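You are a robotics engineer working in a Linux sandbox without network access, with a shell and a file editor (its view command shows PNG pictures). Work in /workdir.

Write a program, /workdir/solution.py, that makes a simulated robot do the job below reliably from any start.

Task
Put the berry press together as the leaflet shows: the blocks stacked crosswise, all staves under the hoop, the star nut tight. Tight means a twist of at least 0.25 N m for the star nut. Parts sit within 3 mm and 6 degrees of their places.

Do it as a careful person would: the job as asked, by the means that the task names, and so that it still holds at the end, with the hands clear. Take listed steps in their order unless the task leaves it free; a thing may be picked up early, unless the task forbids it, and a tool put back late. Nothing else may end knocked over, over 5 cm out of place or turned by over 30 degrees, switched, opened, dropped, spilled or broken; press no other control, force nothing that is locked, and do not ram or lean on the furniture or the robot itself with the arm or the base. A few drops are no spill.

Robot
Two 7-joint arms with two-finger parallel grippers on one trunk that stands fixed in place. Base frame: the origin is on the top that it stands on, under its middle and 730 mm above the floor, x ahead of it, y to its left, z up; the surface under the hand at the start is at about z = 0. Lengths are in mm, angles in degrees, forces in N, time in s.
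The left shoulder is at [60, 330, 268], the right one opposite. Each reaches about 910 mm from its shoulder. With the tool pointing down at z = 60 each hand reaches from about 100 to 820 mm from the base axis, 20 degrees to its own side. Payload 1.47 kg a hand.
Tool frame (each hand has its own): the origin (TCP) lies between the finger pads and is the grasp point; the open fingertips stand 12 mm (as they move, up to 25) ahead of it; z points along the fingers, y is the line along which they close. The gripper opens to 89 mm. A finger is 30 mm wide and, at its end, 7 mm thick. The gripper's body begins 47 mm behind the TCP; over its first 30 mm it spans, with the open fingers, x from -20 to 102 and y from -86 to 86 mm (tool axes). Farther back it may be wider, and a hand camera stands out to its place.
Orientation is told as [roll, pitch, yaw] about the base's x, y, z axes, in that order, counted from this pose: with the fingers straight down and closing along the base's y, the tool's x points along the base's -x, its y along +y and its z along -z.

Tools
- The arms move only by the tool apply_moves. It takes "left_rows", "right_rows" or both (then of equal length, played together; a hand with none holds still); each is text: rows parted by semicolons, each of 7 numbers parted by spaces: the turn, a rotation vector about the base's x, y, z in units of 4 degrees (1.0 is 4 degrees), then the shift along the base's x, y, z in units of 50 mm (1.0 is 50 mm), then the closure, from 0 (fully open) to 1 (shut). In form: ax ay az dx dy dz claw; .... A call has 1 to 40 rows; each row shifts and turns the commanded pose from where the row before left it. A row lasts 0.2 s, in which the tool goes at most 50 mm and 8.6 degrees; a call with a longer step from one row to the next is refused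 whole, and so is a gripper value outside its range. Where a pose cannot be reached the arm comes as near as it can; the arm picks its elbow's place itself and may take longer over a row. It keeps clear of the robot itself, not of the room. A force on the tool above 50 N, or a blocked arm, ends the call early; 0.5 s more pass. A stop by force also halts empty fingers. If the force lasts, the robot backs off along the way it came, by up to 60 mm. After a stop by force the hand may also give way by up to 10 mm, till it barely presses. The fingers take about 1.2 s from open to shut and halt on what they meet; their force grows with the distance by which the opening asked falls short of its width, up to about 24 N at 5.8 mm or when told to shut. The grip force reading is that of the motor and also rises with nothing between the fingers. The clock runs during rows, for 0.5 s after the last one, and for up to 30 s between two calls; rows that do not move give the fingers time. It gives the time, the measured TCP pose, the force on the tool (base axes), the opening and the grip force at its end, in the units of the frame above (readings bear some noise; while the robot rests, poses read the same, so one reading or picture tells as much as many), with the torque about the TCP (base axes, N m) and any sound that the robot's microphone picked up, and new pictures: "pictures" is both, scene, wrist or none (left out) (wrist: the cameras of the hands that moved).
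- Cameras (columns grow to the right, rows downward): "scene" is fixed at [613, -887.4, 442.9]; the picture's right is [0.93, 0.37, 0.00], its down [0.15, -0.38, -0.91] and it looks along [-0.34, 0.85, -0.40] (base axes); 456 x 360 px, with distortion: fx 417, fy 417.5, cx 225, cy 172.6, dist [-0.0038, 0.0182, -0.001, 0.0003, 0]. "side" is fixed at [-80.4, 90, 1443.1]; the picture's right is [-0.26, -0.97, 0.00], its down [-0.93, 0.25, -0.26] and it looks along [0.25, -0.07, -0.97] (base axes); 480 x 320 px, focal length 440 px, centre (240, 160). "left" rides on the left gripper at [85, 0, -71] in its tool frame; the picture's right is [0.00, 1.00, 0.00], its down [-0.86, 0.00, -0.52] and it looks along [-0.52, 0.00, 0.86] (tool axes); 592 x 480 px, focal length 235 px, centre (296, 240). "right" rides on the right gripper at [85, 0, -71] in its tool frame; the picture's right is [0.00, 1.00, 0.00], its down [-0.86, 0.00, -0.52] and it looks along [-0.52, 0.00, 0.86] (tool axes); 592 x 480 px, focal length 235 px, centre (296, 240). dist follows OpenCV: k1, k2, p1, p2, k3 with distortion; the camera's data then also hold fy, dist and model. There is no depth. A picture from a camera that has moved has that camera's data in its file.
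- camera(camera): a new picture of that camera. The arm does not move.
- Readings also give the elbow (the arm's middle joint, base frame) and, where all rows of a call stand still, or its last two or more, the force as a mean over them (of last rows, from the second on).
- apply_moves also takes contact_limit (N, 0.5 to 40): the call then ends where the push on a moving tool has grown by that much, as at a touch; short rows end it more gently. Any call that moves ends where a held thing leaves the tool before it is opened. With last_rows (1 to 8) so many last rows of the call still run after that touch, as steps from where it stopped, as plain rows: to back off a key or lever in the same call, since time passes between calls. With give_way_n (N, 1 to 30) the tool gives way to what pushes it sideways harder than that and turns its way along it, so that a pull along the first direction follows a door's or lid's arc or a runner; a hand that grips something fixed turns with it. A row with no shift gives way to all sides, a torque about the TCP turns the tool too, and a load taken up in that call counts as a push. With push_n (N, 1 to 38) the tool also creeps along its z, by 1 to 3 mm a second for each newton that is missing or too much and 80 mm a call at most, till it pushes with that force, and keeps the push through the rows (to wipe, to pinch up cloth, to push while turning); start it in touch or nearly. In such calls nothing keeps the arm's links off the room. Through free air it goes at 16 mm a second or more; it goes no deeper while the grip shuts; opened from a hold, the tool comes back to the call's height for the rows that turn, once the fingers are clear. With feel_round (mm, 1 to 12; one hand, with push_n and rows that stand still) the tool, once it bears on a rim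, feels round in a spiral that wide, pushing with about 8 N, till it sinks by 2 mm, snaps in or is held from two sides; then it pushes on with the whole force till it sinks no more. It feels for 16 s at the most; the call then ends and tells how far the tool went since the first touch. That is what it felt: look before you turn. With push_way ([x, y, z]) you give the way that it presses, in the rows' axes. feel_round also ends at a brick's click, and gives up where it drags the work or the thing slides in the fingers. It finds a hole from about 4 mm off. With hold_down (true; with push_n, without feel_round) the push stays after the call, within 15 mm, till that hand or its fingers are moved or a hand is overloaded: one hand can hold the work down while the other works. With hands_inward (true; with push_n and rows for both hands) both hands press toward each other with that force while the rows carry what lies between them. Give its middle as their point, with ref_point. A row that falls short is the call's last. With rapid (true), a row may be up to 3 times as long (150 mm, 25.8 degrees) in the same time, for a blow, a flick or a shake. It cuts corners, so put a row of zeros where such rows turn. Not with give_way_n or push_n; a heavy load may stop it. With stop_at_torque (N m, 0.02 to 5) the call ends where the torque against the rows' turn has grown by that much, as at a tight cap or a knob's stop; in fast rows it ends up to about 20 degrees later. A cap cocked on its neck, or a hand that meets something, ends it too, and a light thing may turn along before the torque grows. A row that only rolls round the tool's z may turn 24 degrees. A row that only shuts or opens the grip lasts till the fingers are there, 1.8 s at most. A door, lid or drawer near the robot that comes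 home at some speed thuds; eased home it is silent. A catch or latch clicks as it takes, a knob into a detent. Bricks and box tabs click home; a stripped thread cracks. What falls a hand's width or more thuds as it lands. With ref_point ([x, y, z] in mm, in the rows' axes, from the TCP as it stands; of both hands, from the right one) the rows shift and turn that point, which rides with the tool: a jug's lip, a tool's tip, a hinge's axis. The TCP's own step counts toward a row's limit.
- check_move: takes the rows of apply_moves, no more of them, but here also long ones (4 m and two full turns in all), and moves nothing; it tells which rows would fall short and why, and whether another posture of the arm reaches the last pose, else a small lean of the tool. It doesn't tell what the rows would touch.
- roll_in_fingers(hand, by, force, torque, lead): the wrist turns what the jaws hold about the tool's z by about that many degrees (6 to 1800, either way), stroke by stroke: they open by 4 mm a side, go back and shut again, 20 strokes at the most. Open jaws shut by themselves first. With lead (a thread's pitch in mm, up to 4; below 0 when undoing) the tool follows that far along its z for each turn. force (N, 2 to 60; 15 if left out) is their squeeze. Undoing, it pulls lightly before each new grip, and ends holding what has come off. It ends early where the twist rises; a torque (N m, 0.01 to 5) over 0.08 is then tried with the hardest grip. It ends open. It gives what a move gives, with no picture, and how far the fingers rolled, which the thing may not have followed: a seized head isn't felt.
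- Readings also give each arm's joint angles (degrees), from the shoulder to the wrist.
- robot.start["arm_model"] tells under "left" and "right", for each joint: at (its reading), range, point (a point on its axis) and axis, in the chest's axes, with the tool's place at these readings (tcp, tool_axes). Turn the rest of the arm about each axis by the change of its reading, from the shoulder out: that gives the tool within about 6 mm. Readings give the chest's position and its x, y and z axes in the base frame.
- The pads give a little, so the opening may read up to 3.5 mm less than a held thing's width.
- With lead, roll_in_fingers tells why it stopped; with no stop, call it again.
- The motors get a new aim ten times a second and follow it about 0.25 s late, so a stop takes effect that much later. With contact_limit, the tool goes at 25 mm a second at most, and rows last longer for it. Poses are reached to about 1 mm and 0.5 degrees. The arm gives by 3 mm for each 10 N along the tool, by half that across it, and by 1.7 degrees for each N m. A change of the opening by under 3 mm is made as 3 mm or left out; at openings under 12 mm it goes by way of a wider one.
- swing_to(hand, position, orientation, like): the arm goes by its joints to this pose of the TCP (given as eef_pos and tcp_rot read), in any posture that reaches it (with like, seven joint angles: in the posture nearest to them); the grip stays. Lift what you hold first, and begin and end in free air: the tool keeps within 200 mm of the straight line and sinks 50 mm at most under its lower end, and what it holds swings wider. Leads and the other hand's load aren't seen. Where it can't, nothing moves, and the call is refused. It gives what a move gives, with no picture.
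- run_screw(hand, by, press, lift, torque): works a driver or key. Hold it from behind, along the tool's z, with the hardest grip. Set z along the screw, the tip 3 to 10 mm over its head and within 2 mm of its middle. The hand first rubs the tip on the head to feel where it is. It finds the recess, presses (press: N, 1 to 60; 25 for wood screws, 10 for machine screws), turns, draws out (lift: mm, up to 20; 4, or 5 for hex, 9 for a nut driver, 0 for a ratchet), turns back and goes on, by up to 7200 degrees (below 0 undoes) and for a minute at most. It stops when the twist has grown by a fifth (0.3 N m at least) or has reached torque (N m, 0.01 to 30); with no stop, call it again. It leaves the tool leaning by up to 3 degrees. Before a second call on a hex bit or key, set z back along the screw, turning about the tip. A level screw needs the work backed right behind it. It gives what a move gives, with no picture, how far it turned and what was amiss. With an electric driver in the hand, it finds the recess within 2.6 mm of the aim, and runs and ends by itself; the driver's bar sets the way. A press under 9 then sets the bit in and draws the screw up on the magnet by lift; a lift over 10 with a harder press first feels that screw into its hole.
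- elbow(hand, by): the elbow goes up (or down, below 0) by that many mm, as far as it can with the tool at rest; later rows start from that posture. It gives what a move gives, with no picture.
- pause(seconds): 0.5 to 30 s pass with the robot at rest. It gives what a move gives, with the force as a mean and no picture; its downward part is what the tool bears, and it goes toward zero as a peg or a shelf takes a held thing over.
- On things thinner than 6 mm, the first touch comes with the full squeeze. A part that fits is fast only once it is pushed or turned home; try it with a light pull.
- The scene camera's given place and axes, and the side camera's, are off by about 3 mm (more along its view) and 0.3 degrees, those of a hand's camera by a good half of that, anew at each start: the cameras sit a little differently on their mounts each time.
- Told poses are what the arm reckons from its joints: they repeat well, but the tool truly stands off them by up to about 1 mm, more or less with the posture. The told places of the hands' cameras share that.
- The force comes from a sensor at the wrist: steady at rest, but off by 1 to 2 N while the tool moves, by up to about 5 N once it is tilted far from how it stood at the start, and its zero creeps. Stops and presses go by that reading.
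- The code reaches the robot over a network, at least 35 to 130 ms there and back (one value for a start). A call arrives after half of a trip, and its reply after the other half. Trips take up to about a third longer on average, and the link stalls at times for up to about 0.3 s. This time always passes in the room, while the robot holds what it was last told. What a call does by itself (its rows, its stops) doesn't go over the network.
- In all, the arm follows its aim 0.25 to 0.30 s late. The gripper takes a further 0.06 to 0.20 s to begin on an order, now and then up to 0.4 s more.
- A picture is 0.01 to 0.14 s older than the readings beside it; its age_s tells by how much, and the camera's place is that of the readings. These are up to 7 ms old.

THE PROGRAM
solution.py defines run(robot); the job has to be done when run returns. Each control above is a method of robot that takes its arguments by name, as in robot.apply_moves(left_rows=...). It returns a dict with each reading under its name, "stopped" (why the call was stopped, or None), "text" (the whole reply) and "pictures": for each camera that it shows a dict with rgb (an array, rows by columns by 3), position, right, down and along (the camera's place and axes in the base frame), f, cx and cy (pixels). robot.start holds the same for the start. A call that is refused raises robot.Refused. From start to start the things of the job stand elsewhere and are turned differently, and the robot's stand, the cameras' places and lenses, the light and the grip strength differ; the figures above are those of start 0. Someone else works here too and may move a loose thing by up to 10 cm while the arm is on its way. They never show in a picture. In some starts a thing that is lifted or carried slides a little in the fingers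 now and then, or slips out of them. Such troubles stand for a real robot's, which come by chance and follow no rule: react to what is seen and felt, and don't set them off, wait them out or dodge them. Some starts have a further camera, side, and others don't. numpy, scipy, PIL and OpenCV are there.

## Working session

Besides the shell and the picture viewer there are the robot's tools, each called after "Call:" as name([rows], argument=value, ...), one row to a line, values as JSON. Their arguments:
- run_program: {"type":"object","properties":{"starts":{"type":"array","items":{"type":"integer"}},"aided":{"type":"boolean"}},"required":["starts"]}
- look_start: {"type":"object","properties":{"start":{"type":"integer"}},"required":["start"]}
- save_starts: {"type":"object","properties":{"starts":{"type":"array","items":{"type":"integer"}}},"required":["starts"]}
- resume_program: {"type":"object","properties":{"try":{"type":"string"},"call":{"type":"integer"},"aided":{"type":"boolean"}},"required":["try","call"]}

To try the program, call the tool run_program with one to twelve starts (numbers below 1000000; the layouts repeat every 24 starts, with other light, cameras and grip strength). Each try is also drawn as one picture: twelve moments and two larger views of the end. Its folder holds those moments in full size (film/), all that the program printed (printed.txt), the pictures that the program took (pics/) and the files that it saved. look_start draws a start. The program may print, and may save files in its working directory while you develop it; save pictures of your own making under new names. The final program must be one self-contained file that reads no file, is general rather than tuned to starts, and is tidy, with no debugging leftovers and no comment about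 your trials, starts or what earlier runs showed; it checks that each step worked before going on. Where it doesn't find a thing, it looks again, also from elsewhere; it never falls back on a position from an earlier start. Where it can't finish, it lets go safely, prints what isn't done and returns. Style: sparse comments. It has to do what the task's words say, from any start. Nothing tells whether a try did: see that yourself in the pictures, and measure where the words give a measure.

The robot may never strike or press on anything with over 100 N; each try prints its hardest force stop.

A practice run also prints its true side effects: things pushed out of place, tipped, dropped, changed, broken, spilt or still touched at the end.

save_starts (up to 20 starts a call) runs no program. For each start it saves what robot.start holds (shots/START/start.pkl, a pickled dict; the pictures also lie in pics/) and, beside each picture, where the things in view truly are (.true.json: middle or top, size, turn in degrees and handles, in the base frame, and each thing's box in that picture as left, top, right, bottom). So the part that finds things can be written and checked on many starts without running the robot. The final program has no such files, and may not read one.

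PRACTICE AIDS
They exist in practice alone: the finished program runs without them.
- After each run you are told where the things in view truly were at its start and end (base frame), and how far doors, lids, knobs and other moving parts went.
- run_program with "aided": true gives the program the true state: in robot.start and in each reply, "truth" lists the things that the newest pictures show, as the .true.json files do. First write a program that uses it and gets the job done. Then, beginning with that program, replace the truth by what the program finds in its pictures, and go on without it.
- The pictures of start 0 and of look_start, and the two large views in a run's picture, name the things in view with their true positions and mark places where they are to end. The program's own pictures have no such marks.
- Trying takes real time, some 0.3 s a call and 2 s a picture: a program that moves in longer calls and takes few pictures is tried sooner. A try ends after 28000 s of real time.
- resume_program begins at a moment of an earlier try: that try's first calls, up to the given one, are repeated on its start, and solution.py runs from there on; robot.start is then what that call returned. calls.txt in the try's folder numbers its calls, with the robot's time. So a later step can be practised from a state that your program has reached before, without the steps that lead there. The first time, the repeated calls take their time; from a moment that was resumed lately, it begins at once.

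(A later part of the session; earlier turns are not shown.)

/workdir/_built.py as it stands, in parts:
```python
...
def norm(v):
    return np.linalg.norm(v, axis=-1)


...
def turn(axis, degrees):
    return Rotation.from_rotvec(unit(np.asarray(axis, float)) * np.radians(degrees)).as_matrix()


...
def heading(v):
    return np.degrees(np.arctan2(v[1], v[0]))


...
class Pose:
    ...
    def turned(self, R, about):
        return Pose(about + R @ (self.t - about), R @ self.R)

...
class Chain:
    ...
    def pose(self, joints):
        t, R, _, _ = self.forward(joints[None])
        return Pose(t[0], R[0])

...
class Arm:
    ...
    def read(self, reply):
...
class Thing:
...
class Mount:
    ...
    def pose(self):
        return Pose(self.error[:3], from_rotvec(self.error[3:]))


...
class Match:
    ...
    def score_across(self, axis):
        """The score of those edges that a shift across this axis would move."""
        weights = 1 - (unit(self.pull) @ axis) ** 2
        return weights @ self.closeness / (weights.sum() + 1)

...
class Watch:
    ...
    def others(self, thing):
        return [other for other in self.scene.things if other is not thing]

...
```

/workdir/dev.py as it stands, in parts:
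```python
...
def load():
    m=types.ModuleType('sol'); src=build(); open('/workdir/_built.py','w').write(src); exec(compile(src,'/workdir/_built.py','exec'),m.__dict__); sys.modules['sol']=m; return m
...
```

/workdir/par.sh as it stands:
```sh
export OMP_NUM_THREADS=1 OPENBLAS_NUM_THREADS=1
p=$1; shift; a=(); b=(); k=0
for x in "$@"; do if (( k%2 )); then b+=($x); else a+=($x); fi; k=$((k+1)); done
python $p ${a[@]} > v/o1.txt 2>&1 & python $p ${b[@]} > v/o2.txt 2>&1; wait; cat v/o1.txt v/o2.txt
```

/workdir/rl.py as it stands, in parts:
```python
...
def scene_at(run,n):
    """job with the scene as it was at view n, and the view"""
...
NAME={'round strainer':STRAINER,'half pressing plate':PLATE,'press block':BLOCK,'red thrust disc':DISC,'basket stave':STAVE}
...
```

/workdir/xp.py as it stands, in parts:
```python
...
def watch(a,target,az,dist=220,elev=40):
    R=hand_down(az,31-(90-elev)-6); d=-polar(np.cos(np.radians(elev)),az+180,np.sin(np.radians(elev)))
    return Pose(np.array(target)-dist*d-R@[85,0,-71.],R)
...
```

```bash
cd /workdir && ls runs/056_start139 | head -20; ./lg 056_start139 128 202 all | cut -c1-180
```

```text
aim.txt
built.py
calls.txt
film
film.png
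log.txt
ov
pics
printed.txt
solution.py
 128   205  362       . apply l (342.2 34.9 119.8) (-0.1 30.1 74.7) F (0.5 0.6 0.2) op 33.2 j7 -109 
 129   205  362    refine strainer (339.9 25.3 46.1) y75.0 t0.0 sc0.60L moved (-0.4 -0.3 0.0) 0.0 ERR(-0.1 -0.7 0.1) true y110.0 t0 True
 129   205  362    press moved (-0.1 -0.1 0.0) 0.07 (340.1 25.2 8.1 -0.1 -0.0 0.0)
 129   205  362   CHECK strainer (339.9 25.3 46.1) y75.0 t0.0 sc0.60L seated (0.4 0.0) ERR(-0.1 -0.7 0.1) true y110.0 t0 
 129   205  363 PLAN half plates 0.2s half plate (376.6 460.2 11.8) y-179.1 t10.5 sc0.68 left final to (340.1 25.2 49.9) gap 4.9 3.0 cost 13.4 0.0 8.2 w 48.3 op 70.3 60.3 tilt 10 0
 131   206  364       . apply l (342.9 35.0 197.7) (-0.1 30.1 74.7) F (0.8 0.5 0.5) op 33.2 j7 -96 
 132   208  365       . apply l (343.0 35.1 197.6) (-0.1 30.1 74.7) F (0.8 0.5 0.4) op 69.9 j7 -96 
 133   214  368       . swing l (348.8 474.7 204.7) (-10.6 0.0 1.0) F (0.4 0.2 0.2) op 69.9 j7 144 
 136   219  372       . apply l (348.4 474.7 84.4) (-10.7 0.1 0.9) F (0.5 0.2 0.3) op 69.9 j7 139 
 137   219  373    refine half plate (376.7 460.4 12.0) y-179.1 t10.8 sc0.61 moved (0.0 0.1 0.1) 0.3 ERR(-0.3 -0.6 -1.0) true y-179.0 t12 
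 138   222  375       . apply l (348.9 465.9 36.2) (-10.7 0.1 0.9) F (0.4 0.2 0.2) op 69.9 j7 137 
 139   224  378       . apply l (348.8 465.9 36.3) (-10.7 0.1 0.9) F (0.5 0.4 0.3) op 47.2 j7 136 
 140   227  382       . apply l (348.4 475.0 205.4) (-10.7 0.1 0.9) F (0.6 0.0 -0.5) op 47.2 j7 144 
 141   232  387       . swing l (365.2 -2.9 200.2) (-0.2 0.1 90.1) F (0.4 0.1 -0.2) op 46.7 j7 -43 
 143   232  388    load half plate (365.8 25.3 175.2) y-89.8 t0.3 sc0.40 in hand (-0.4 0.2 0.0) (0.0 0.1 -0.0) ERR(-0.2 -1.7 -0.8) true y-86.0 t1
 143   232  388    press moved (-0.0 0.3 0.0) 0.05 (340.1 25.5 7.9 -0.0 0.0 0.1)
 144   237  394       . apply l (365.1 -2.6 94.7) (-0.2 0.1 90.2) F (0.2 0.0 -0.2) op 46.7 j7 -40 
 145   237  396    load half plate (365.6 25.9 69.7) y-89.7 t0.4 sc0.32 in hand (-0.3 0.1 -0.1) (0.0 0.1 -0.0) ERR(0.6 -1.1 -1.3) true y-86.0 t1
 145   237  396    press moved (0.0 0.1 0.0) 0.24 (340.1 25.6 8.4 0.0 -0.0 0.3)
 146   239  398       . apply l (365.1 -2.6 94.9) (-0.2 0.1 90.2) F (0.2 0.0 -0.2) op 46.7 j7 -40 
 147   243  404       . apply l (365.6 -3.3 75.3) (-0.3 0.0 90.3) F (0.2 0.1 0.6) op 46.7 j7 -39 stopped in row 18 (left hand): TOUCH
 147   243  404   LOWER  calls 1 height 2.2 side (0.0 0.0)
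 148   244  407       . apply l (365.5 -3.0 75.0) (0.2 -0.1 90.3) F (0.4 0.0 0.3) op 60.8 j7 -39 
 149   246  408       . apply l (365.0 -3.0 125.7) (0.2 -0.1 90.2) F (0.4 0.2 0.2) op 60.8 j7 -41 
 150   246  409    refine half plate (365.0 26.4 48.0) y-86.1 t0.0 sc0.45L moved (-1.1 -0.4 -0.0) 3.6 ERR(0.0 -0.6 -0.0) true y-86.0 t0 True
 150   246  409    press moved (0.0 -0.1 0.0) 0.09 (340.2 25.4 8.3 0.0 0.0 0.2)
 150   246  409   CHECK half plate (365.0 26.4 48.0) y-86.1 t0.0 sc0.45L seated (1.3 3.7) ERR(0.0 -0.6 -0.0) true y-86.0 t0 
 150   246  409 PLAN half plates 0.2s half plate (263.7 376.6 15.8) y80.5 t0.0 sc0.74L left ASIDE to (275.1 288.9 7.7) gap 23.1 30.0 cost 8.7 1.0 2.8 w 50 op 72 62 tilt 20 20
 152   248  410       . apply l (365.1 -2.8 193.7) (0.1 0.0 90.3) F (0.0 0.1 0.1) op 60.8 j7 -43 
 153   249  411       . apply l (365.3 -2.9 193.5) (0.2 -0.1 90.3) F (0.2 0.0 0.0) op 71.6 j7 -43 
 154   251  413       . swing l (264.9 384.4 199.0) (0.1 -20.2 -99.3) F (0.6 0.5 0.3) op 71.6 j7 46 
 157   256  417       . apply l (264.9 384.3 88.6) (0.0 -20.2 -99.6) F (0.5 0.4 0.3) op 71.6 j7 40 
 158   256  418    refine half plate (263.1 377.4 15.7) y80.4 t0.0 sc0.62L moved (-0.6 0.7 -0.1) 0.1 ERR(-0.9 0.4 -0.3) true y81.0 t0 
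 159   260  420       . apply l (264.6 385.1 38.1) (0.0 -20.1 -99.5) F (0.4 0.4 0.4) op 71.6 j7 34 
 160   262  425       . apply l (264.7 385.1 38.2) (0.0 -20.1 -99.6) F (0.6 0.4 0.5) op 50.0 j7 34 
 162   264  428       . apply l (264.6 385.7 62.9) (0.1 -20.1 -99.6) F (0.4 0.5 -0.2) op 50.0 j7 37 
 163   265  430       . apply l (264.0 362.6 62.1) (0.1 -20.1 -99.6) F (0.4 0.5 0.1) op 50.0 j7 40 
 164   267  432       . apply l (264.2 362.5 198.7) (0.1 -20.1 -99.6) F (0.4 0.4 -0.2) op 50.0 j7 49 
 165   269  434       . swing l (283.4 314.2 199.2) (0.0 -20.1 179.9) F (0.0 0.1 0.1) op 50.0 j7 2 
 167   269  435    load half plate (274.7 314.9 176.5) y-0.4 t0.2 sc0.50L in hand (-0.6 -0.4 0.5) (-0.0 0.2 0.3) ERR(-1.3 -0.1 -0.5) true y0.0 t0
 168   276  444       . apply l (283.5 314.4 49.9) (0.0 -20.1 -179.8) F (-0.1 0.0 0.1) op 50.0 j7 2 
 169   276  444    load half plate (274.9 315.3 27.0) y-0.1 t0.2 sc0.46L in hand (0.2 -0.2 0.1) (0.0 -0.0 -0.0) ERR(-1.1 0.3 -1.0) true y0.0 t0
 170   279  449       . apply l (284.0 314.5 38.4) (0.0 -20.1 -179.8) F (0.2 -0.1 0.7) op 50.0 j7 2 stopped in row 11 (left hand): TOUCH
 170   279  449   LOWER  calls 1 height -0.2 side (0.0 0.0)
 171   280  451       . apply l (284.0 314.6 38.4) (0.0 -20.1 -179.8) F (0.0 -0.1 0.7) op 62.1 j7 2 
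 172   282  452       . apply l (283.7 314.2 88.6) (-0.1 -20.3 -179.7) F (0.0 0.0 0.3) op 62.1 j7 2 
 173   282  453    refine half plate (276.2 314.7 15.7) y-0.1 t0.0 sc0.50L moved (0.7 -0.6 -0.0) 0.1 ERR(0.2 0.7 -0.3) true y0.0 t0 True
 173   282  453   CHECK half plate (276.2 314.7 15.7) y-0.1 t0.0 sc0.50L aside  ERR(0.2 0.7 -0.3) true y0.0 t0 
 173   282  453 PLAN half plates 0.0s half plate (276.2 314.7 15.7) y-0.1 t0.0 sc0.50L right final to (340.2 25.4 49.9) gap 30.0 3.0 cost 3.1 0.0 8.3 w 48.3 op 70.3 60.3 tilt 0 0
 175   283  454       . apply l (283.7 313.9 197.5) (-0.1 -20.2 -179.8) F (0.3 0.1 0.6) op 62.1 j7 3 
 176   285  455       . swing l (269.8 470.0 349.8) (0.1 -0.2 -79.8) F (0.4 0.1 0.1) op 62.1 j7 67 
 177   286  456       . apply r (270.1 -470.1 350.5) (-0.2 0.2 80.0) F (0.1 0.3 -0.3) op 69.9 j7 66 
 178   290  458       . swing r (501.6 87.8 306.9) (0.0 0.2 154.9) F (0.1 0.1 0.1) op 69.9 j7 69 
 179   291  458       . swing r (304.2 313.2 201.1) (0.4 -0.1 180.0) F (-0.7 0.6 -0.2) op 69.9 j7 69 
 182   297  463       . apply r (303.9 314.2 90.6) (0.2 -0.1 179.9) F (0.0 -0.1 0.1) op 69.9 j7 70 
 183   297  463    refine half plate (277.0 313.4 15.7) y0.0 t0.0 sc0.74L moved (0.9 -1.4 -0.1) 0.1 ERR(1.0 -0.6 -0.3) true y0.0 t0 
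 184   300  465       . apply r (305.1 312.8 40.2) (0.2 -0.1 179.9) F (0.0 0.2 0.1) op 69.9 j7 70 
 185   302  470       . apply r (305.2 312.8 40.4) (0.2 -0.1 179.9) F (0.0 0.2 0.4) op 47.2 j7 70 
 186   305  473       . apply r (304.8 312.7 200.2) (0.3 -0.1 179.9) F (0.0 0.3 -0.6) op 47.2 j7 70 
 187   308  476       . swing r (315.4 53.3 201.3) (-0.1 -0.1 -89.8) F (-0.1 0.2 -0.5) op 47.2 j7 -34 
 189   308  477    load half plate (314.5 24.9 176.5) y90.2 t0.3 sc0.59L in hand (-0.3 -0.2 0.0) (-0.0 0.0 0.1) ERR(0.5 -0.1 -0.5) true y91.0 t0
 189   308  477    press moved (0.4 -1.3 0.0) 0.32 (340.6 24.1 8.1 -0.0 -0.1 -0.1)
 190   313  482       . apply r (315.1 52.5 95.7) (0.4 -0.2 -89.8) F (0.0 0.1 -0.4) op 47.2 j7 -33 
 191   313  483    load half plate (314.6 23.6 70.8) y90.4 t0.2 sc0.58L in hand (-0.4 0.1 0.1) (-0.0 0.1 -0.2) ERR(0.6 -0.4 -0.2) true y91.0 t0
 191   313  483    press moved (0.1 -0.3 0.0) 0.01 (340.7 23.8 8.0 -0.1 -0.2 -0.1)
 192   316  487       . apply r (315.4 52.8 88.3) (0.4 -0.2 -89.8) F (-0.3 0.1 0.7) op 47.2 j7 -33 stopped in row 9 (right hand): TOUCH
 193   317  492       . apply r (315.7 52.5 88.0) (0.4 -0.2 -89.8) F (-0.1 0.1 0.4) op 47.2 j7 -33 stopped in row 5 (right hand): TOUCH
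 194   318  494       . apply r (315.1 54.3 90.9) (0.4 -0.2 -89.9) F (-0.1 0.1 -0.3) op 47.2 j7 -33 
 195   320  498       . apply r (315.5 54.9 87.8) (0.7 -0.1 -89.9) F (-0.3 0.2 0.0) op 47.2 j7 -32 stopped in row 7 (right hand): TOUCH
 196   321  499       . apply r (315.9 51.5 91.2) (0.2 0.0 -90.0) F (-0.1 0.7 -0.5) op 47.2 j7 -33 
 197   324  509       . apply r (315.8 51.7 79.4) (0.2 0.0 -90.0) F (-0.5 -0.3 1.0) op 47.2 j7 -33 stopped in row 13 (right hand): TOUCH
 197   324  509   LOWER  calls 6 height 6.9 side (-0.0 -1.4)
 198   326  512       . apply r (315.5 50.9 79.3) (0.2 0.0 -90.0) F (0.2 0.3 -0.1) op 59.9 j7 -33 
 199   327  514       . apply r (315.8 51.6 129.2) (0.3 0.0 -90.0) F (-0.4 0.4 -0.1) op 59.9 j7 -33 
 200   327  514    refine half plate (314.8 23.6 47.5) y89.4 t0.2 sc0.61L moved (-0.2 0.4 -0.0) 0.5 ERR(0.8 -0.4 -0.5) true y91.0 t0 True
 200   327  514    press moved (-0.0 0.3 0.0) 0.06 (340.7 24.1 8.2 -0.1 -0.1 -0.0)
 200   327  514   CHECK half plate (314.8 23.6 47.5) y89.4 t0.2 sc0.61L seated (0.5 0.6) ERR(0.8 -0.4 -0.5) true y91.0 t0 
 200   327  516 PLAN lower blocks 1.7s block (154.7 12.3 16.8) y54.0 t171.9 sc0.72 left final to (340.7 3.1 71.1) gap 12.7 13.3 cost 2.8 1.5 2.6 w 74 op 89.0 86 tilt 9 15
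 202   330  518       . apply r (315.4 50.8 193.4) (0.3 0.1 -90.0) F (-0.1 0.4 -0.1) op 59.9 j7 -34 
```

```bash
cd /workdir && cat > t_final.py <<'E'
import sys,glob,pickle,re,numpy as np,dev
NOM={'half pressing plate':[(314.3,-75),(365.7,-75)],'press block':[(340,-96),(340,-54),(319,-75),(361,-75)],'red thrust disc':[(340,-75)],'round strainer':[(340,-75)]}
for run in sys.argv[1:]:
    i=int(run.split('start')[1]); off=dev.off(i)[:2]; fs=sorted(glob.glob(f'runs/{run}/ov/*.view'))
    if 'END undone []' not in open(f'runs/{run}/log.txt').read() and 'nut engaged' not in open(f'runs/{run}/log.txt').read(): continue
    got={}
    for f in fs[::-1][:12]:
        tr=pickle.load(open(f,'rb'))['truth'] or []
        for k in tr:
            if k['name'] in NOM:
                d=np.array(k['centre'][:2])-off-np.array(NOM[k['name']]); j=np.linalg.norm(d,axis=1).argmin()
                if np.linalg.norm(d[j])<12: got.setdefault((k['name'],j),(np.linalg.norm(d[j]),d[j],(k['yaw']+45)%90-45))
    if not got: continue
    print(run,len(got),' '.join('%s%d %.1f%s'%(n.split()[-1][:2],j,e,'' if e<2 and (abs(y)<3 or n[0]=='r') else '!%s y%d'%(d.round(1),y)) for (n,j),(e,d,y) in sorted(got.items(),key=lambda x:x[0])))
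E
python t_final.py $(ls runs | grep -E '^05[1-6]_')
```

```text
Traceback (most recent call last):
  File "/workdir/t_final.py", line 5, in <module>
    if 'END undone []' not in open(f'runs/{run}/log.txt').read() and 'nut engaged' not in open(f'runs/{run}/log.txt').read(): continue
                              ~~~~^^^^^^^^^^^^^^^^^^^^^^^
FileNotFoundError: [Errno 2] No such file or directory: 'runs/053_start0/log.txt'
```

```bash
cd /workdir && python t_final.py $(ls runs | grep -E '^05[12456]_'); python -c "
import pickle,glob
f=sorted(glob.glob('runs/056_start139/ov/*.view'))[60]; print(pickle.load(open(f,'rb'))['truth'][:2])"
```

```text
056_start128 8 pl0 0.7 pl1 0.3 bl0 1.4 bl1 1.0 bl2 1.0 bl3 0.0 di0 0.0 st0 1.0
056_start136 8 pl0 0.7 pl1 1.0 bl0 0.0 bl1 1.0 bl2 1.0 bl3 0.0 di0 1.0 st0 1.0
056_start137 8 pl0 0.3 pl1 1.3 bl0 0.0 bl1 0.0 bl2 1.0 bl3 1.0 di0 0.0 st0 0.0
056_start139 8 pl0 1.0 pl1 4.2![1.3 4. ] y3 bl0 0.0 bl1 0.0 bl2 0.0 bl3 1.0 di0 0.0 st0 1.0
056_start142 8 pl0 0.7![0.7 0. ] y-3 pl1 1.3![1.3 0. ] y-3 bl0 1.0 bl1 2.0![0. 2.] y0 bl2 1.0 bl3 1.0 di0 1.0 st0 1.0
056_start143 8 pl0 0.3 pl1 1.2 bl0 0.0 bl1 1.0 bl2 0.0 bl3 1.0 di0 1.0 st0 0.0
056_start146 8 pl0 0.3 pl1 1.2 bl0 1.0 bl1 0.0 bl2 1.0 bl3 0.0 di0 0.0 st0 0.0
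056_start148 8 pl0 1.2 pl1 1.0 bl0 2.0![0. 2.] y0 bl1 0.0 bl2 1.4 bl3 1.0 di0 1.0 st0 0.0
056_start201 8 pl0 0.7 pl1 1.0 bl0 2.0![0. 2.] y0 bl1 1.0 bl2 0.0 bl3 0.0 di0 0.0 st0 0.0
056_start202 8 pl0 0.7 pl1 1.3 bl0 1.0 bl1 1.0 bl2 0.0 bl3 0.0 di0 0.0 st0 1.0
[{'name': 'round strainer', 'centre': [340.0, 26.0, 46.0], 'size': [104.0, 104.0, 19.0], 'yaw': 110.0, 'tilt': 0, 'foot_top_z': [36.0, 55.0]}, {'name': 'half pressing plate', 'centre': [367.0, 29.0, 48.0], 'size': [102.0, 50.0, 16.0], 'yaw': -87.0, 'tilt': 0, 'foot_top_z': [40.0, 56.0]}]
```

```bash
cd /workdir && grep -h "load half plate" runs/056_*/log.txt | cut -c17-170 | awk '{print}' | head -70; grep -n "PLATE" src/c_shapes.py; sed -n '/^def half_plate/,/^$/p' src/c_shapes.py
```

```text
   load half plate (314.6 27.0 175.9) y89.8 t0.3 sc0.48L in hand (-0.4 -0.1 0.1) (0.0 0.0 0.0) ERR(0.6 0.0 -1.1) true y90.0 t0
   load half plate (314.5 25.7 70.0) y89.7 t0.2 sc0.39L in hand (-0.2 -0.1 0.1) (0.0 0.0 0.1) ERR(-0.5 0.7 -1.0) true y90.0 t0
   load half plate (335.8 315.1 175.2) y59.8 t0.1 sc0.58L in hand (-0.5 0.2 0.3) (0.0 0.1 0.4) ERR(-0.2 0.1 -0.8) true y60.0 t0
   load half plate (334.2 315.4 27.3) y59.9 t0.2 sc0.52L in hand (0.2 -0.0 0.2) (-0.0 0.1 -0.2) ERR(-0.8 0.4 -1.7) true y61.0 t0
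   load half plate (366.0 25.9 174.8) y-90.3 t0.1 sc0.60L in hand (0.5 0.1 0.8) (0.0 -0.0 0.2) ERR(-0.0 -0.1 -1.2) true y-91.0 t0
   load half plate (365.1 24.5 70.3) y-90.2 t0.2 sc0.49L in hand (0.1 -0.2 0.2) (-0.0 -0.0 0.1) ERR(-0.9 -0.5 -0.7) true y-90.0 t0
   load half plate (366.2 -75.8 175.5) y-89.7 t0.2 sc0.53L in hand (-0.4 0.2 -0.2) (0.0 -0.0 -0.0) ERR(-0.8 0.2 -0.5) true y-90.0 t0
   load half plate (365.0 -74.2 71.2) y-90.3 t0.2 sc0.47L in hand (0.1 -0.1 0.2) (0.0 -0.0 0.1) ERR(0.0 0.8 -0.8) true y-91.0 t0
   load half plate (235.5 165.9 176.0) y-120.0 t0.3 sc0.56L in hand (0.3 0.3 -0.0) (-0.0 0.0 -0.2) ERR(-0.5 -0.1 -1.0) true y-120.0 t0
   load half plate (234.7 165.6 28.5) y-120.2 t0.2 sc0.58L in hand (-0.4 -0.3 -0.1) (-0.0 0.0 0.1) ERR(-1.3 0.6 -0.5) true y-120.0 t0
   load half plate (312.9 -74.7 175.7) y90.0 t0.1 sc0.50L in hand (0.1 -0.4 -0.0) (-0.0 -0.1 0.0) ERR(-0.1 0.3 -0.3) true y91.0 t0
   load half plate (312.8 -74.2 70.2) y90.1 t0.1 sc0.45L in hand (0.2 -0.4 0.1) (-0.0 -0.0 -0.0) ERR(-0.2 0.8 -0.8) true y91.0 t0
   load half plate (366.0 -75.5 176.0) y-90.3 t0.0 sc0.56L in hand (-0.1 -0.6 0.1) (-0.0 0.0 0.0) ERR(-0.0 -0.5 -1.0) true y-89.0 t0
   load half plate (367.0 -73.9 70.7) y-90.1 t0.1 sc0.53L in hand (-0.4 -0.1 0.0) (-0.0 0.1 -0.1) ERR(0.0 0.1 -0.3) true y-89.0 t0
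   load half plate (314.2 -74.3 175.8) y90.2 t0.0 sc0.52L in hand (0.0 0.9 0.1) (0.0 0.0 -0.3) ERR(0.2 -0.3 -0.2) true y90.0 t0
   load half plate (313.5 -74.8 70.4) y90.4 t0.1 sc0.49L in hand (0.2 0.1 0.4) (0.0 0.0 -0.0) ERR(-0.5 -0.8 -0.6) true y90.0 t0
   load half plate (365.8 25.3 175.2) y-89.8 t0.3 sc0.40 in hand (-0.4 0.2 0.0) (0.0 0.1 -0.0) ERR(-0.2 -1.7 -0.8) true y-86.0 t1
   load half plate (365.6 25.9 69.7) y-89.7 t0.4 sc0.32 in hand (-0.3 0.1 -0.1) (0.0 0.1 -0.0) ERR(0.6 -1.1 -1.3) true y-86.0 t1
   load half plate (274.7 314.9 176.5) y-0.4 t0.2 sc0.50L in hand (-0.6 -0.4 0.5) (-0.0 0.2 0.3) ERR(-1.3 -0.1 -0.5) true y0.0 t0
   load half plate (274.9 315.3 27.0) y-0.1 t0.2 sc0.46L in hand (0.2 -0.2 0.1) (0.0 -0.0 -0.0) ERR(-1.1 0.3 -1.0) true y0.0 t0
   load half plate (314.5 24.9 176.5) y90.2 t0.3 sc0.59L in hand (-0.3 -0.2 0.0) (-0.0 0.0 0.1) ERR(0.5 -0.1 -0.5) true y91.0 t0
   load half plate (314.6 23.6 70.8) y90.4 t0.2 sc0.58L in hand (-0.4 0.1 0.1) (-0.0 0.1 -0.2) ERR(0.6 -0.4 -0.2) true y91.0 t0
   load half plate (367.4 24.9 175.0) y-90.1 t0.3 sc0.41L in hand (-0.0 -0.3 0.2) (-0.0 0.1 -0.1) ERR(1.4 -2.1 -1.0) true y-85.0 t1
   load half plate (366.9 24.8 70.5) y-90.2 t0.3 sc0.27L in hand (-0.3 0.3 0.1) (-0.0 0.0 0.0) ERR(0.9 -3.2 -0.5) true y-85.0 t2
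   load half plate (315.8 27.0 175.7) y89.8 t0.4 sc0.53L in hand (-0.7 -0.5 0.3) (0.0 0.1 0.2) ERR(0.8 -1.0 -0.3) true y89.0 t0
   load half plate (316.2 25.7 70.1) y89.8 t0.0 sc0.49L in hand (-0.4 -0.1 0.2) (-0.0 0.1 -0.0) ERR(1.2 -1.3 -0.9) true y89.0 t0
   load half plate (365.7 -74.4 176.3) y-90.2 t0.4 sc0.57L in hand (0.1 0.2 -0.0) (0.0 -0.1 0.2) ERR(0.7 -0.4 -0.7) true y-91.0 t0
   load half plate (365.8 -75.0 71.1) y-90.1 t0.4 sc0.48L in hand (0.0 -0.2 0.1) (-0.0 0.0 -0.0) ERR(0.8 2.0 -0.9) true y-95.0 t0
   load half plate (313.3 -76.0 175.7) y90.2 t0.1 sc0.53L in hand (-0.2 0.5 0.2) (0.0 0.0 -0.2) ERR(0.3 -1.0 -0.3) true y90.0 t0
   load half plate (313.5 -74.5 70.7) y90.2 t0.1 sc0.49L in hand (0.0 -0.1 0.3) (-0.0 0.1 0.1) ERR(-0.5 -1.5 -0.3) true y87.0 t0
   load half plate (263.6 74.8 175.5) y90.2 t0.1 sc0.52L in hand (0.1 0.9 0.1) (0.0 -0.0 -0.3) ERR(-0.4 -0.2 -0.5) true y90.0 t0
   load half plate (263.8 74.7 70.7) y89.8 t0.1 sc0.45L in hand (-0.2 0.2 -0.1) (-0.0 0.0 0.1) ERR(-0.2 -0.3 -0.3) true y89.0 t0
   load half plate (292.5 385.4 175.7) y0.7 t0.2 sc0.56L in hand (-1.0 0.4 0.2) (0.0 0.1 -0.5) ERR(-0.5 -0.6 -0.3) true y0.0 t0
   load half plate (294.1 385.3 27.4) y0.0 t0.2 sc0.52L in hand (0.2 0.3 -0.1) (0.0 -0.1 0.1) ERR(-0.9 -0.7 -0.6) true y0.0 t0
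   load half plate (315.1 74.8 175.3) y-90.0 t0.2 sc0.52L in hand (0.3 -0.0 0.4) (-0.0 -0.0 -0.1) ERR(-0.9 -0.2 -0.7) true y-90.0 t0
   load half plate (314.9 75.2 70.9) y-89.7 t0.2 sc0.47L in hand (-0.1 0.2 0.0) (0.0 -0.0 -0.3) ERR(-1.1 0.2 -0.1) true y-89.0 t0
   load half plate (314.4 -75.6 176.5) y90.3 t0.3 sc0.50L in hand (0.1 0.3 0.7) (0.1 0.1 -0.2) ERR(-0.6 -1.6 -0.5) true y89.0 t0
   load half plate (313.9 -76.0 70.3) y90.1 t0.1 sc0.41L in hand (-0.3 0.4 -0.2) (-0.0 0.0 0.2) ERR(-0.1 -1.0 -0.7) true y89.0 t0
   load half plate (254.5 293.5 175.4) y-60.1 t0.1 sc0.58L in hand (-0.5 -0.1 0.7) (0.0 0.1 -0.2) ERR(0.5 -1.5 -0.6) true y-59.0 t0
   load half plate (254.8 293.7 28.1) y-59.8 t0.1 sc0.51L in hand (-0.2 0.2 0.1) (0.0 -0.0 -0.4) ERR(0.8 -1.3 -0.9) true y-59.0 t0
   load half plate (365.3 -76.5 175.4) y-90.4 t0.4 sc0.45L in hand (0.3 -0.1 0.6) (-0.0 0.1 0.4) ERR(-0.7 -2.5 -0.6) true y-89.0 t0
   load half plate (365.2 -76.0 69.9) y-89.9 t0.2 sc0.37L in hand (-0.0 -0.0 0.2) (0.0 0.1 0.0) ERR(-0.8 -3.0 -0.1) true y-89.0 t0
   load half plate (365.4 -74.0 176.1) y-90.7 t0.1 sc0.57L in hand (0.9 -0.1 0.6) (0.0 -0.1 0.2) ERR(-1.6 -1.0 -0.9) true y-91.0 t0
   load half plate (363.7 -75.1 70.8) y-90.1 t0.1 sc0.46L in hand (0.3 -0.3 0.1) (0.0 -0.1 -0.1) ERR(-1.3 -1.1 -1.2) true y-90.0 t0
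   load half plate (311.7 -75.1 175.7) y90.4 t0.3 sc0.57 in hand (0.6 -0.5 0.0) (-0.0 -0.1 -0.5) ERR(-0.3 0.9 -1.3) true y91.0 t1
   load half plate (312.9 -73.3 71.1) y90.0 t0.2 sc0.50 in hand (-0.2 -0.0 -0.1) (0.0 -0.0 -0.2) ERR(-0.1 0.7 -0.9) true y90.0 t1
   load half plate (312.9 25.7 176.2) y90.2 t0.4 sc0.50L in hand (-0.3 0.4 0.1) (0.0 0.0 -0.1) ERR(-0.1 -1.3 -0.8) true y89.0 t0
   load half plate (312.9 24.9 69.8) y90.3 t0.1 sc0.40L in hand (-0.0 0.4 0.1) (0.0 0.0 -0.1) ERR(-1.1 -1.1 -0.2) true y89.0 t0
   load half plate (325.4 324.9 175.4) y-90.2 t0.0 sc0.60L in hand (-0.1 0.6 1.0) (0.0 0.1 0.1) ERR(0.4 -1.1 -1.6) true y-90.0 t0
   load half plate (324.6 325.0 28.2) y-89.8 t0.1 sc0.58L in hand (0.1 0.2 0.2) (0.0 -0.0 -0.4) ERR(0.6 -1.0 -1.8) true y-90.0 t0
   load half plate (365.3 23.7 175.8) y-89.8 t0.1 sc0.51L in hand (0.1 -0.0 0.4) (-0.0 0.1 -0.3) ERR(0.3 -2.3 -1.2) true y-87.0 t0
   load half plate (366.0 24.6 69.7) y-89.9 t0.1 sc0.45L in hand (0.0 -0.3 0.1) (0.0 0.0 0.0) ERR(-0.0 -2.4 -1.3) true y-87.0 t0
   load half plate (316.8 74.4 175.8) y-90.7 t0.2 sc0.47L in hand (0.0 -0.6 0.2) (-0.0 0.1 0.5) ERR(-0.2 -1.6 -0.2) true y-90.0 t0
   load half plate (315.6 75.4 70.1) y-90.1 t0.1 sc0.51L in hand (-0.1 -0.2 0.2) (-0.0 0.0 -0.1) ERR(0.6 -0.6 -0.9) true y-89.0 t0
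   load half plate (244.7 305.8 175.5) y149.9 t0.1 sc0.58L in hand (0.6 0.4 1.0) (-0.0 0.0 0.3) ERR(-0.3 0.8 -0.5) true y150.0 t0
   load half plate (244.8 305.3 28.2) y149.9 t0.1 sc0.39L in hand (0.1 0.2 -0.3) (0.0 -0.0 0.1) ERR(-0.2 0.3 -0.8) true y150.0 t0
   load half plate (264.2 73.9 176.6) y90.1 t0.3 sc0.53L in hand (0.5 0.9 0.3) (0.0 -0.0 -0.4) ERR(-0.8 -0.1 -0.4) true y90.0 t0
   load half plate (263.1 74.9 70.1) y90.1 t0.2 sc0.45L in hand (0.0 0.1 0.1) (0.0 0.0 0.2) ERR(-0.9 -0.1 -0.9) true y90.0 t0
   load half plate (316.2 -24.2 175.7) y-89.8 t0.0 sc0.48L in hand (-0.5 0.3 0.1) (-0.0 0.0 -0.2) ERR(0.2 -0.2 -0.3) true y-89.0 t0
   load half plate (315.9 -25.0 71.1) y-89.7 t0.0 sc0.44L in hand (0.3 -0.7 0.1) (-0.0 0.0 -0.0) ERR(-0.1 0.0 -0.9) true y-89.0 t0
   load half plate (274.9 356.1 174.6) y119.7 t0.4 sc0.56L in hand (0.9 -0.7 0.4) (-0.0 -0.0 0.3) ERR(-0.1 -0.9 -1.4) true y119.0 t0
   load half plate (275.3 355.2 27.0) y119.4 t0.3 sc0.49L in hand (-0.4 0.2 -0.1) (-0.0 0.0 0.3) ERR(-0.7 -0.8 -1.0) true y119.0 t0
   load half plate (275.2 354.8 175.3) y119.6 t0.1 sc0.57L in hand (0.3 -0.3 0.5) (-0.0 0.0 0.1) ERR(0.2 -0.2 -0.7) true y119.0 t0
   load half plate (275.9 354.8 28.2) y120.1 t0.1 sc0.49L in hand (-0.9 0.3 0.1) (0.0 0.1 -0.0) ERR(-0.1 -1.2 -0.8) true y120.0 t0
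   load half plate (263.6 -23.5 175.9) y90.2 t0.4 sc0.48L in hand (-0.1 0.5 0.1) (0.0 0.0 0.1) ERR(-0.4 -0.5 -0.1) true y89.0 t0
   load half plate (263.9 -24.8 71.1) y90.2 t0.1 sc0.44L in hand (-0.4 0.3 -0.3) (0.0 -0.0 0.1) ERR(-0.1 0.2 -0.9) true y89.0 t0
157:PRESS, PLATE, NUT, RACK = make_press(), make_plate(), make_nut(), make_rack()
```

```bash
cd /workdir && cat src/c_shapes.py
```

```text
# ---------------------------------------------------------------- shapes

MAT, MAT_HALF = 8.0, vec(163.5, 419)
SLOT_RADIUS, SLOT_FLOOR, RING_TOP, SPINDLE_TOP = 64.0, 28.2, 43.0, 125.3
NUT_HEIGHT, NUT_ON_TIP = 47.0, 121.0


class Shape:
    """A thing's edges (to see it), skin points (to keep clear of it) and inner boxes (which hide others)."""

    def __init__(self, name, count=1, colour=None, convincing=0.5):
        self.name, self.count, self.colour, self.convincing = name, count, colour, convincing
        self.points, self.tangents, self.skin = np.empty((3, 0, 3))
        self.faces, self.solids = np.empty((2, 0, 2, 3))
        self.smooth = np.empty(0, bool)

    def line(self, start, end, faces, step, smooth=False):
        length = norm(end - start)
        count = max(4 if length > 10 else 1, round(length / step))
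        self.points = np.r_[self.points, start + np.outer((np.arange(count) + 0.5) / count, end - start)]
        self.tangents = np.r_[self.tangents, [unit(end - start)] * count]
        self.faces = np.r_[self.faces, [faces] * count]
        self.smooth = np.r_[self.smooth, [smooth] * count]

    def wall(self, corners, low, high, step=5.0):
        """A round wall, which shows an edge only where it turns away from the eye."""
        outward = unit(np.cross(np.roll(corners, -1, 0) - corners, EZ))
        for corner, faces in zip(corners, zip(np.roll(outward, 1, 0), outward)):
            self.line(corner + low * EZ, corner + high * EZ, faces, step, smooth=True)
        return self

    def outline(self, corners, z, step=6.0, up=EZ, closed=True):
        """A level edge that runs with the material on its left."""
        corners = corners + z * EZ
        for a, b in list(zip(corners, np.roll(corners, -1, 0)))[:None if closed else -1]:
            outward = unit(np.cross(b - a, EZ))
            self.line(a, b, (up, outward), step)
        return self

    def pad(self, corners, low, high, step=4.0):
        """Skin on the walls and the top of a convex prism."""
        middle = corners.mean(0)
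        rim = np.concatenate([np.linspace(a, b, int(norm(b - a) / step) + 1, endpoint=False)
                              for a, b in zip(corners, np.roll(corners, -1, 0))])
        walls = [rim + z * EZ for z in np.linspace(low, high, int((high - low) / step / 1.5) + 2)]
        rings = np.linspace(0, 1, int(norm(rim - middle).min() / step / 2) + 1, endpoint=False)
        top = [middle + share * (rim[::2] - middle) + high * EZ for share in rings]
        self.skin = np.concatenate([self.skin, *walls, *top])
        return self

    def rings(self, radii, z):
        self.skin = np.concatenate([self.skin] + [circle(radius, step=4) + z * EZ for radius in radii])
        return self

    def solid(self, half_x, half_y, low, high, x=0.0, y=0.0):
        self.solids = np.r_[self.solids, [[(x, y, (low + high) / 2), (half_x, half_y, (high - low) / 2)]]]
        return self

    def middle(self):
        return (self.skin.min(0) + self.skin.max(0)) / 2

    def radius(self):
        return norm(self.skin - self.middle).max()

    def core(self):
        """Points a little under the skin."""
        inside = self.middle + np.clip(self.skin - self.middle, -self.inset, self.inset)
        return inside[::1 + len(inside) // 300]

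    def inset(self):
        return np.maximum(np.ptp(self.skin, axis=0) / 2 - 3, 0)

    def box(self, size, step=7.0, skin_step=4.0, rounding=0.6):
        self.half = vec(*size) / 2
        x, y, z = self.half - rounding
        corners = oblong(x, y)
        self.outline(corners, z, step).outline(corners, -z, step, up=-EZ)
        for corner in corners:
            self.line(corner - z * EZ, corner + z * EZ, np.diag(np.sign(corner))[:2], step)
        x, y, z = self.half
        return self.pad(oblong(x, y), -z, z, skin_step).solid(x, y, -z, z)


def wooden(low, high, r, g, b):
    hue = np.degrees(np.arctan2(g - b, r - g))
    return np.sum((hue > low) & (hue < high) & (r - b > 0.07 * (r + g + b))) / (0.9 * len(r) + 1)


def brown(r, g, b):
    """Glare can wash this colour out, so that it only counts in part."""
    return 0.55 + np.sum(r - b > 0.1 * (r + g + b)) / (1.3 * len(r) + 1)


def colourless(r, g, b):
    return np.sum(np.abs(r - b) < 0.1 * (r + g + b + 30)) / (0.35 * len(r) + 1)


def oblong(x, y):
    return vec((x, y, 0), (-x, y, 0), (-x, -y, 0), (x, -y, 0))


def circle(radius, first=0.0, last=360.0, step=5.0):
    count = max(12, int(np.radians(abs(last - first)) * radius / step))
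    return polar(radius, np.linspace(first, last, count, endpoint=abs(last - first) < 360))


def make_press():
    press = Shape('base', convincing=0.3)
    press.outline(circle(79.1, step=8), RING_TOP, 8).outline(polar(54.2, np.arange(360, 0, -18)), RING_TOP, 9)
    for k in range(10):
        slot = flat(0, 0, 0, 36 * k)(oblong(6.35, 15.9)[::-1] + SLOT_RADIUS * EX)
        press.outline(slot, RING_TOP, 7)
    press.outline(circle(97.2, -168, 168, 8), 41.2, 8, closed=False)
    press.outline(circle(91.7, 168, -168, 8), 41.2, 8, closed=False)
    for side in (-1, 1):
        wall = oblong(12, 2) + vec(-109, 15.5 * side, 0)
        press.outline(wall, 41.2, 4).pad(wall, 25, 42)
    press.wall(circle(4.9), 50, SPINDLE_TOP - 2, 8).outline(circle(4.8), SPINDLE_TOP)
    press.pad(circle(5), SLOT_FLOOR, SPINDLE_TOP)
    press.pad(circle(97), 10, SLOT_FLOOR).rings((54, 62, 70, 79, 92, 97), RING_TOP).rings((54, 97), 36)
    for side in (-75, 75):
        press.solid(3, 14, SLOT_FLOOR, RING_TOP, x=side).solid(14, 3, SLOT_FLOOR, RING_TOP, y=side)
    rim = norm(press.core[:, :2]) > 75
    press.core[rim] = press.core[rim] * (0.97, 0.97, 1) - 4 * EZ
    return press.solid(68, 68, 15, SLOT_FLOOR)


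def make_plate():
    arc = circle(50.7, 1, 179)
    notch = vec((-14.9, 0.7, 0), (-5.7, 12.15, 0), (5.7, 12.15, 0), (14.9, 0.7, 0))
    outline = np.r_[arc, notch]
    plate = Shape('half plate', 2, brown, 0.46).outline(outline, 16).outline(outline, 0, 7, up=-EZ)
    return plate.pad(arc, 0, 16).solid(32, 12, 0, 16, y=25)


def make_nut():
    angles = np.arange(0, 360, 7.5)
    lobes, rim = (polar(radius + 1.88 * np.cos(np.radians(6 * angles)), angles) for radius in (22.9, 23.8))
    nut, barrel = Shape('star nut', 1, colourless, 0.38), circle(13.9, step=4)
    nut.outline(lobes, 46.5).outline(rim, 27.1, up=-EZ).outline(barrel, -1.2, up=-EZ)
    nut.wall(barrel, 0, 20, 4).wall(polar(25.7, np.arange(0, 360, 60)), 28.5, 44.5, 4)
    nut.pad(lobes, 28, NUT_HEIGHT).pad(circle(13), 0, 28)
    return nut.solid(9, 9, 0, 28).solid(14, 14, 28, 45).solid(20, 6, 29, 45).solid(6, 20, 29, 45)


def make_rack():
    rack = Shape('rack', 2, convincing=0.42).box((270, 32, 20), 10, rounding=0)
    for k in range(-2, 3):
        rack.outline(oblong(16.5, 6.7)[::-1] + 54 * k * EX, 10, 8)
    return rack


PRESS, PLATE, NUT, RACK = make_press(), make_plate(), make_nut(), make_rack()
STRAINER = Shape('strainer').outline(circle(52), 3).outline(circle(10.6, step=3), 19).outline(circle(6.1)[::-1], 19)
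STRAINER.pad(circle(52), 0, 3).pad(circle(10.6), 3, 19).solid(36, 36, 0, 3)
DISC = Shape('thrust disc').outline(circle(29, step=3), 10).outline(circle(29, step=4), 0, up=-EZ)
DISC.outline(circle(8)[::-1], 10).pad(circle(29), 0, 10)
DISC.solid(7, 18, 0, 10, x=15).solid(7, 18, 0, 10, x=-15).solid(18, 7, 0, 10, y=15).solid(18, 7, 0, 10, y=-15)
HOOP = Shape('hoop').outline(circle(77.6), 18).outline(circle(56.5)[::-1], 18)
HOOP.outline(circle(77.6, step=8), 0, 8, up=-EZ).rings([77.6], 0).rings([77.6], 9).rings((56.5, 67, 77.6), 18)
BLOCK = Shape('block', 4, functools.partial(wooden, 4, 35)).box((74, 22, 26), 6)
STAVE = Shape('stave', 10, functools.partial(wooden, 22, 80), 0.53).box((31, 12, 100), 6, rounding=0.75)
BOARD = Shape('leaflet', convincing=0.42).box((420, 305, 4), 12, 5, 0).solid(210, 150, -80, 1)
BOARD_SLOPE = 60.0
UNDERLAY = Shape('mat', convincing=0.3).outline(oblong(*MAT_HALF), MAT, 15)
UNDERLAY.skin = Shape('rim').outline(oblong(*MAT_HALF), MAT, 4).points


def make_stand():
    """The robot's camera mast and the feet of its arms."""
    stand = Shape('stand').pad(circle(46), 0, 55).pad(oblong(74, 26) - 6 * EX, 60, 105, 6)
    stand.pad(circle(30) - 30 * EX, 100, 300, 8)
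    for y in (-330, 330):
        stand.pad(circle(64) + (60, y, 0), 0, 13).pad(circle(52) + (60, y, 0), 13, 150, 6)
        stand.pad(circle(64) + (60, y, 0), 150, 330, 8).solid(42, 42, 14, 300, 60, y)
    return stand.solid(32, 32, 0, 85).solid(74, 26, 85, 104, -6)


STAND = make_stand()


class Thing:
    def __init__(self, shape, pose, score=0.0):
        self.shape, self.pose, self.score = shape, pose, score
        self.seat, self.moves, self.level = None, 0, False

    @property
    def skin(self):
        return self.pose(self.shape.skin)

    @property
    def middle(self):
        return self.pose(self.shape.middle)


def hand_boxes(opening):
    """Middles and half sizes of the boxes that enclose the gripper; the first four are the fingers."""
    gap, tip = opening / 2, reach(opening)
    spans = [((-15, side * gap, tip - back), (15, side * (gap + thick), tip - front))
             for front, back, thick in ((0, 10, 7), (10, 40, 12)) for side in (-1, 1)]
    spans += [((-15, side * min(gap, 20), -60), (15, side * (gap + thick), tip - front))
              for front, thick in ((40, 24), (55, 41)) for side in (-1, 1)]
    spans += [((-20, -53, -72), (26, 53, -47)), ((-28, -53, -85), (30, 53, -72)), ((-38, -53, -160), (38, 53, -85)),
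              ((-58, -18, -115), (-35, 18, -80)), ((70, -15, -98), (104, 15, -60)), ((35, -8, -125), (85, 8, -85))]
    spans = np.array(spans, float)
    return spans.mean(1), np.abs(spans[:, 1] - spans[:, 0]) / 2


CORNERS = np.array(list(itertools.product((-1, 1), repeat=3)), float)


def hand_corners(opening):
    middles, halves = hand_boxes(opening)
    return middles[:, None] + halves[:, None] * CORNERS
```

```bash
cd /workdir && cat > t_yaw.py <<'E'
from rl import *
import sys,re
for run in sys.argv[1:]:
    for l in open(f'runs/{run}/log.txt'):
        if 'load half plate' not in l: continue
        n=int(l[:4]); J,arm,v=scene_at(run,n); th=arm.load; tool=v.tool; others=J.watch.others(th); v0=th.pose
        k=min([k for k in v.truth if NAME.get(k['name']) is PLATE],key=lambda k:norm(np.array(k['centre'])-th.middle))
        out=[]
        for by,sp in ((0,HELD),(-4,HELD),(4,HELD),(0,HELD*(1,1,1,1,1,5))):
            t=Thing(PLATE,v0.turned(turn(EZ,by),v0.t)); m=fit(t,[v],others,sp,(6,5,4,3,2,2),tool.R)
            out.append('%5.1f %.2f %.2f'%((heading(t.pose.R[:,0])-k['yaw']+180)%360-180,t.score,m.score_across(tool.R[:,1])+t.score))
        print(run[-3:],n,' | '.join(out),flush=True)
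E
./par.sh t_yaw.py $(ls runs | grep 056_)
```

```text
128 151  -0.2 0.48 1.00 |  -4.1 0.43 0.97 |   3.8 0.40 0.89 |  -0.2 0.49 1.02
128 153  -0.3 0.39 0.90 |  -4.1 0.38 0.86 |   3.8 0.39 0.87 |  -0.5 0.40 0.92
128 175  -0.2 0.58 1.32 |  -3.4 0.50 1.22 |   4.0 0.46 1.14 |  -0.4 0.58 1.32
128 177  -1.1 0.52 1.13 |  -5.0 0.43 0.99 |   2.1 0.41 0.95 |  -1.1 0.52 1.13
128 197   0.7 0.60 1.31 |  -2.9 0.53 1.23 |   4.7 0.52 1.18 |   0.6 0.60 1.31
128 199  -0.2 0.49 1.13 |  -3.9 0.42 1.00 |   4.0 0.43 1.00 |  -0.3 0.50 1.14
137 144  -1.3 0.56 1.22 |  -5.2 0.48 1.10 |   2.6 0.49 1.13 |  -1.3 0.56 1.22
137 146  -1.1 0.53 1.20 |  -5.2 0.47 1.11 |   2.7 0.48 1.09 |  -0.7 0.53 1.20
137 167   0.2 0.52 1.15 |  -4.0 0.43 1.03 |   3.8 0.43 1.01 |   0.5 0.52 1.14
137 169   0.4 0.49 1.10 |  -3.5 0.45 1.04 |   4.4 0.45 1.04 |   0.4 0.49 1.09
141 213  -5.1 0.41 0.90 |  -9.1 0.41 0.91 |  -1.2 0.52 1.12 |  -1.4 0.53 1.13
141 215  -5.2 0.27 0.58 |  -9.1 0.25 0.52 |  -1.0 0.28 0.58 |  -3.5 0.26 0.54
141 309   0.8 0.53 1.12 |  -2.9 0.43 0.98 |   4.9 0.41 0.92 |   0.6 0.53 1.12
141 311   0.8 0.49 1.09 |  -3.2 0.42 0.96 |   4.8 0.42 0.95 |   0.9 0.49 1.10
143 146   0.2 0.52 1.12 |  -4.0 0.44 1.03 |   3.9 0.43 0.99 |   0.5 0.51 1.10
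143 148   0.8 0.45 1.01 |  -3.1 0.41 0.94 |   4.9 0.40 0.89 |   0.2 0.44 1.00
143 170   0.7 0.56 1.27 |  -3.5 0.44 1.10 |   4.3 0.48 1.16 |   0.8 0.56 1.26
143 172   0.0 0.52 1.19 |  -3.8 0.43 1.02 |   4.1 0.46 1.13 |  -0.1 0.53 1.20
143 192  -0.0 0.52 1.12 |  -4.1 0.46 1.04 |   3.7 0.47 1.11 |   0.1 0.52 1.13
143 194  -0.7 0.47 1.07 |  -4.9 0.44 1.01 |   3.0 0.46 1.04 |  -0.4 0.48 1.09
148 146   0.3 0.57 1.26 |  -3.4 0.51 1.20 |   4.3 0.51 1.17 |   0.2 0.55 1.23
148 148  -0.1 0.46 1.07 |  -4.2 0.39 0.94 |   3.7 0.40 0.95 |  -0.1 0.46 1.08
148 171  -0.6 0.57 1.29 |  -5.1 0.48 1.14 |   2.9 0.50 1.19 |   0.1 0.60 1.34
148 173   0.0 0.50 1.12 |  -4.1 0.49 1.11 |   3.8 0.46 1.05 |   0.5 0.51 1.16
201 133  -0.7 0.47 1.01 |  -4.0 0.39 0.89 |   3.8 0.38 0.88 |  -1.3 0.44 0.96
201 135  -1.1 0.51 1.18 |  -5.1 0.44 1.04 |   2.5 0.47 1.07 |  -0.9 0.50 1.15
201 156  -0.1 0.58 1.28 |  -3.1 0.43 1.06 |   3.9 0.45 1.08 |  -0.2 0.58 1.28
201 158  -0.1 0.39 0.87 |  -3.6 0.32 0.77 |   3.9 0.32 0.78 |  -0.1 0.39 0.86
201 179   0.1 0.53 1.16 |  -4.1 0.44 1.04 |   3.7 0.41 0.95 |   0.5 0.52 1.14
201 181   0.1 0.45 0.98 |  -3.7 0.42 0.95 |   4.2 0.39 0.88 |  -0.2 0.45 0.98
136 140   0.3 0.53 1.17 |  -3.6 0.43 1.01 |   4.2 0.45 1.05 |   0.3 0.53 1.16
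136 142   0.7 0.47 1.05 |  -3.1 0.40 0.94 |   4.8 0.41 0.93 |   0.6 0.47 1.05
136 164   0.0 0.56 1.27 |  -4.1 0.52 1.23 |   3.5 0.49 1.15 |   0.2 0.56 1.26
136 166  -0.2 0.58 1.22 |  -4.1 0.49 1.10 |   3.5 0.45 1.01 |  -0.3 0.58 1.23
136 186  -1.0 0.50 1.12 |  -5.0 0.42 0.99 |   3.0 0.42 1.00 |  -1.0 0.50 1.11
136 188  -0.9 0.45 1.01 |  -4.8 0.41 0.97 |   3.0 0.41 0.97 |  -0.8 0.46 1.02
139 143  -3.8 0.40 0.93 |  -7.9 0.38 0.86 |  -0.0 0.44 1.01 |  -1.0 0.44 0.99
139 145  -3.7 0.32 0.75 |  -7.7 0.32 0.76 |   0.3 0.36 0.86 |  -2.6 0.34 0.80
139 167  -0.4 0.50 1.13 |  -4.2 0.43 1.00 |   3.2 0.44 1.03 |  -0.8 0.51 1.14
139 169  -0.1 0.46 0.96 |  -3.9 0.37 0.83 |   3.9 0.36 0.83 |  -0.1 0.46 0.96
139 189  -0.8 0.59 1.31 |  -4.6 0.50 1.15 |   3.3 0.48 1.12 |  -0.9 0.58 1.29
139 191  -0.6 0.58 1.32 |  -4.7 0.52 1.20 |   3.0 0.50 1.15 |  -0.2 0.60 1.35
142 139   0.8 0.57 1.30 |  -2.6 0.54 1.26 |   5.0 0.51 1.18 |   0.2 0.57 1.31
142 141   4.9 0.48 1.13 |   0.9 0.50 1.13 |   8.7 0.47 1.07 |   3.6 0.47 1.06
142 205   0.2 0.53 1.13 |  -3.8 0.46 1.07 |   4.0 0.45 1.03 |   0.4 0.52 1.12
142 207   3.2 0.49 1.12 |  -0.3 0.51 1.13 |   7.3 0.44 1.01 |   0.4 0.51 1.12
146 138   1.3 0.50 1.08 |  -2.8 0.41 0.96 |   5.1 0.41 0.92 |   1.5 0.50 1.07
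146 140   1.1 0.41 0.91 |  -2.8 0.35 0.80 |   5.3 0.38 0.87 |   0.9 0.43 0.94
146 228  -1.1 0.58 1.33 |  -5.1 0.46 1.14 |   1.4 0.50 1.23 |  -0.7 0.60 1.36
146 230  -0.8 0.51 1.14 |  -4.9 0.39 0.98 |   1.5 0.38 0.99 |  -0.7 0.52 1.15
146 253  -1.4 0.45 0.96 |  -4.9 0.40 0.87 |   3.0 0.39 0.89 |  -1.9 0.46 0.97
146 255  -0.9 0.37 0.85 |  -4.8 0.33 0.77 |   3.3 0.39 0.87 |  -0.9 0.37 0.84
198 146   1.2 0.50 1.08 |  -2.8 0.41 0.95 |   5.1 0.40 0.91 |   1.3 0.50 1.06
198 148   1.3 0.40 0.89 |  -2.8 0.41 0.95 |   5.2 0.38 0.86 |   1.5 0.41 0.89
198 239  -0.2 0.60 1.36 |  -3.8 0.47 1.15 |   2.9 0.48 1.21 |  -0.2 0.60 1.37
198 241   0.2 0.58 1.26 |  -4.0 0.43 1.05 |   2.8 0.42 1.08 |   0.3 0.58 1.27
198 260  -2.8 0.51 1.15 |  -7.1 0.46 1.06 |   0.2 0.60 1.30 |  -0.7 0.58 1.25
198 262  -2.9 0.45 1.07 |  -6.8 0.44 1.04 |   1.2 0.46 1.09 |  -1.4 0.47 1.12
202 147  -0.8 0.48 1.07 |  -5.0 0.46 1.06 |   2.9 0.47 1.09 |  -0.2 0.49 1.07
202 149  -0.7 0.44 1.02 |  -4.8 0.45 1.05 |   3.1 0.43 0.99 |  -0.7 0.44 1.03
202 342   0.7 0.56 1.30 |  -2.0 0.48 1.19 |   4.8 0.45 1.10 |   0.3 0.57 1.32
202 344   0.4 0.49 1.14 |  -2.8 0.38 0.98 |   4.5 0.41 1.01 |   0.1 0.50 1.14
202 366   0.6 0.57 1.29 |  -2.1 0.46 1.17 |   4.6 0.50 1.19 |   0.2 0.58 1.29
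202 368   0.1 0.49 1.13 |  -3.5 0.36 0.95 |   3.7 0.40 1.00 |   0.0 0.49 1.12
202 390   1.2 0.48 1.04 |  -2.5 0.42 0.98 |   5.3 0.42 0.96 |   1.0 0.49 1.07
202 392   1.2 0.44 0.98 |  -2.6 0.43 0.96 |   5.2 0.39 0.90 |   0.7 0.45 0.99
```

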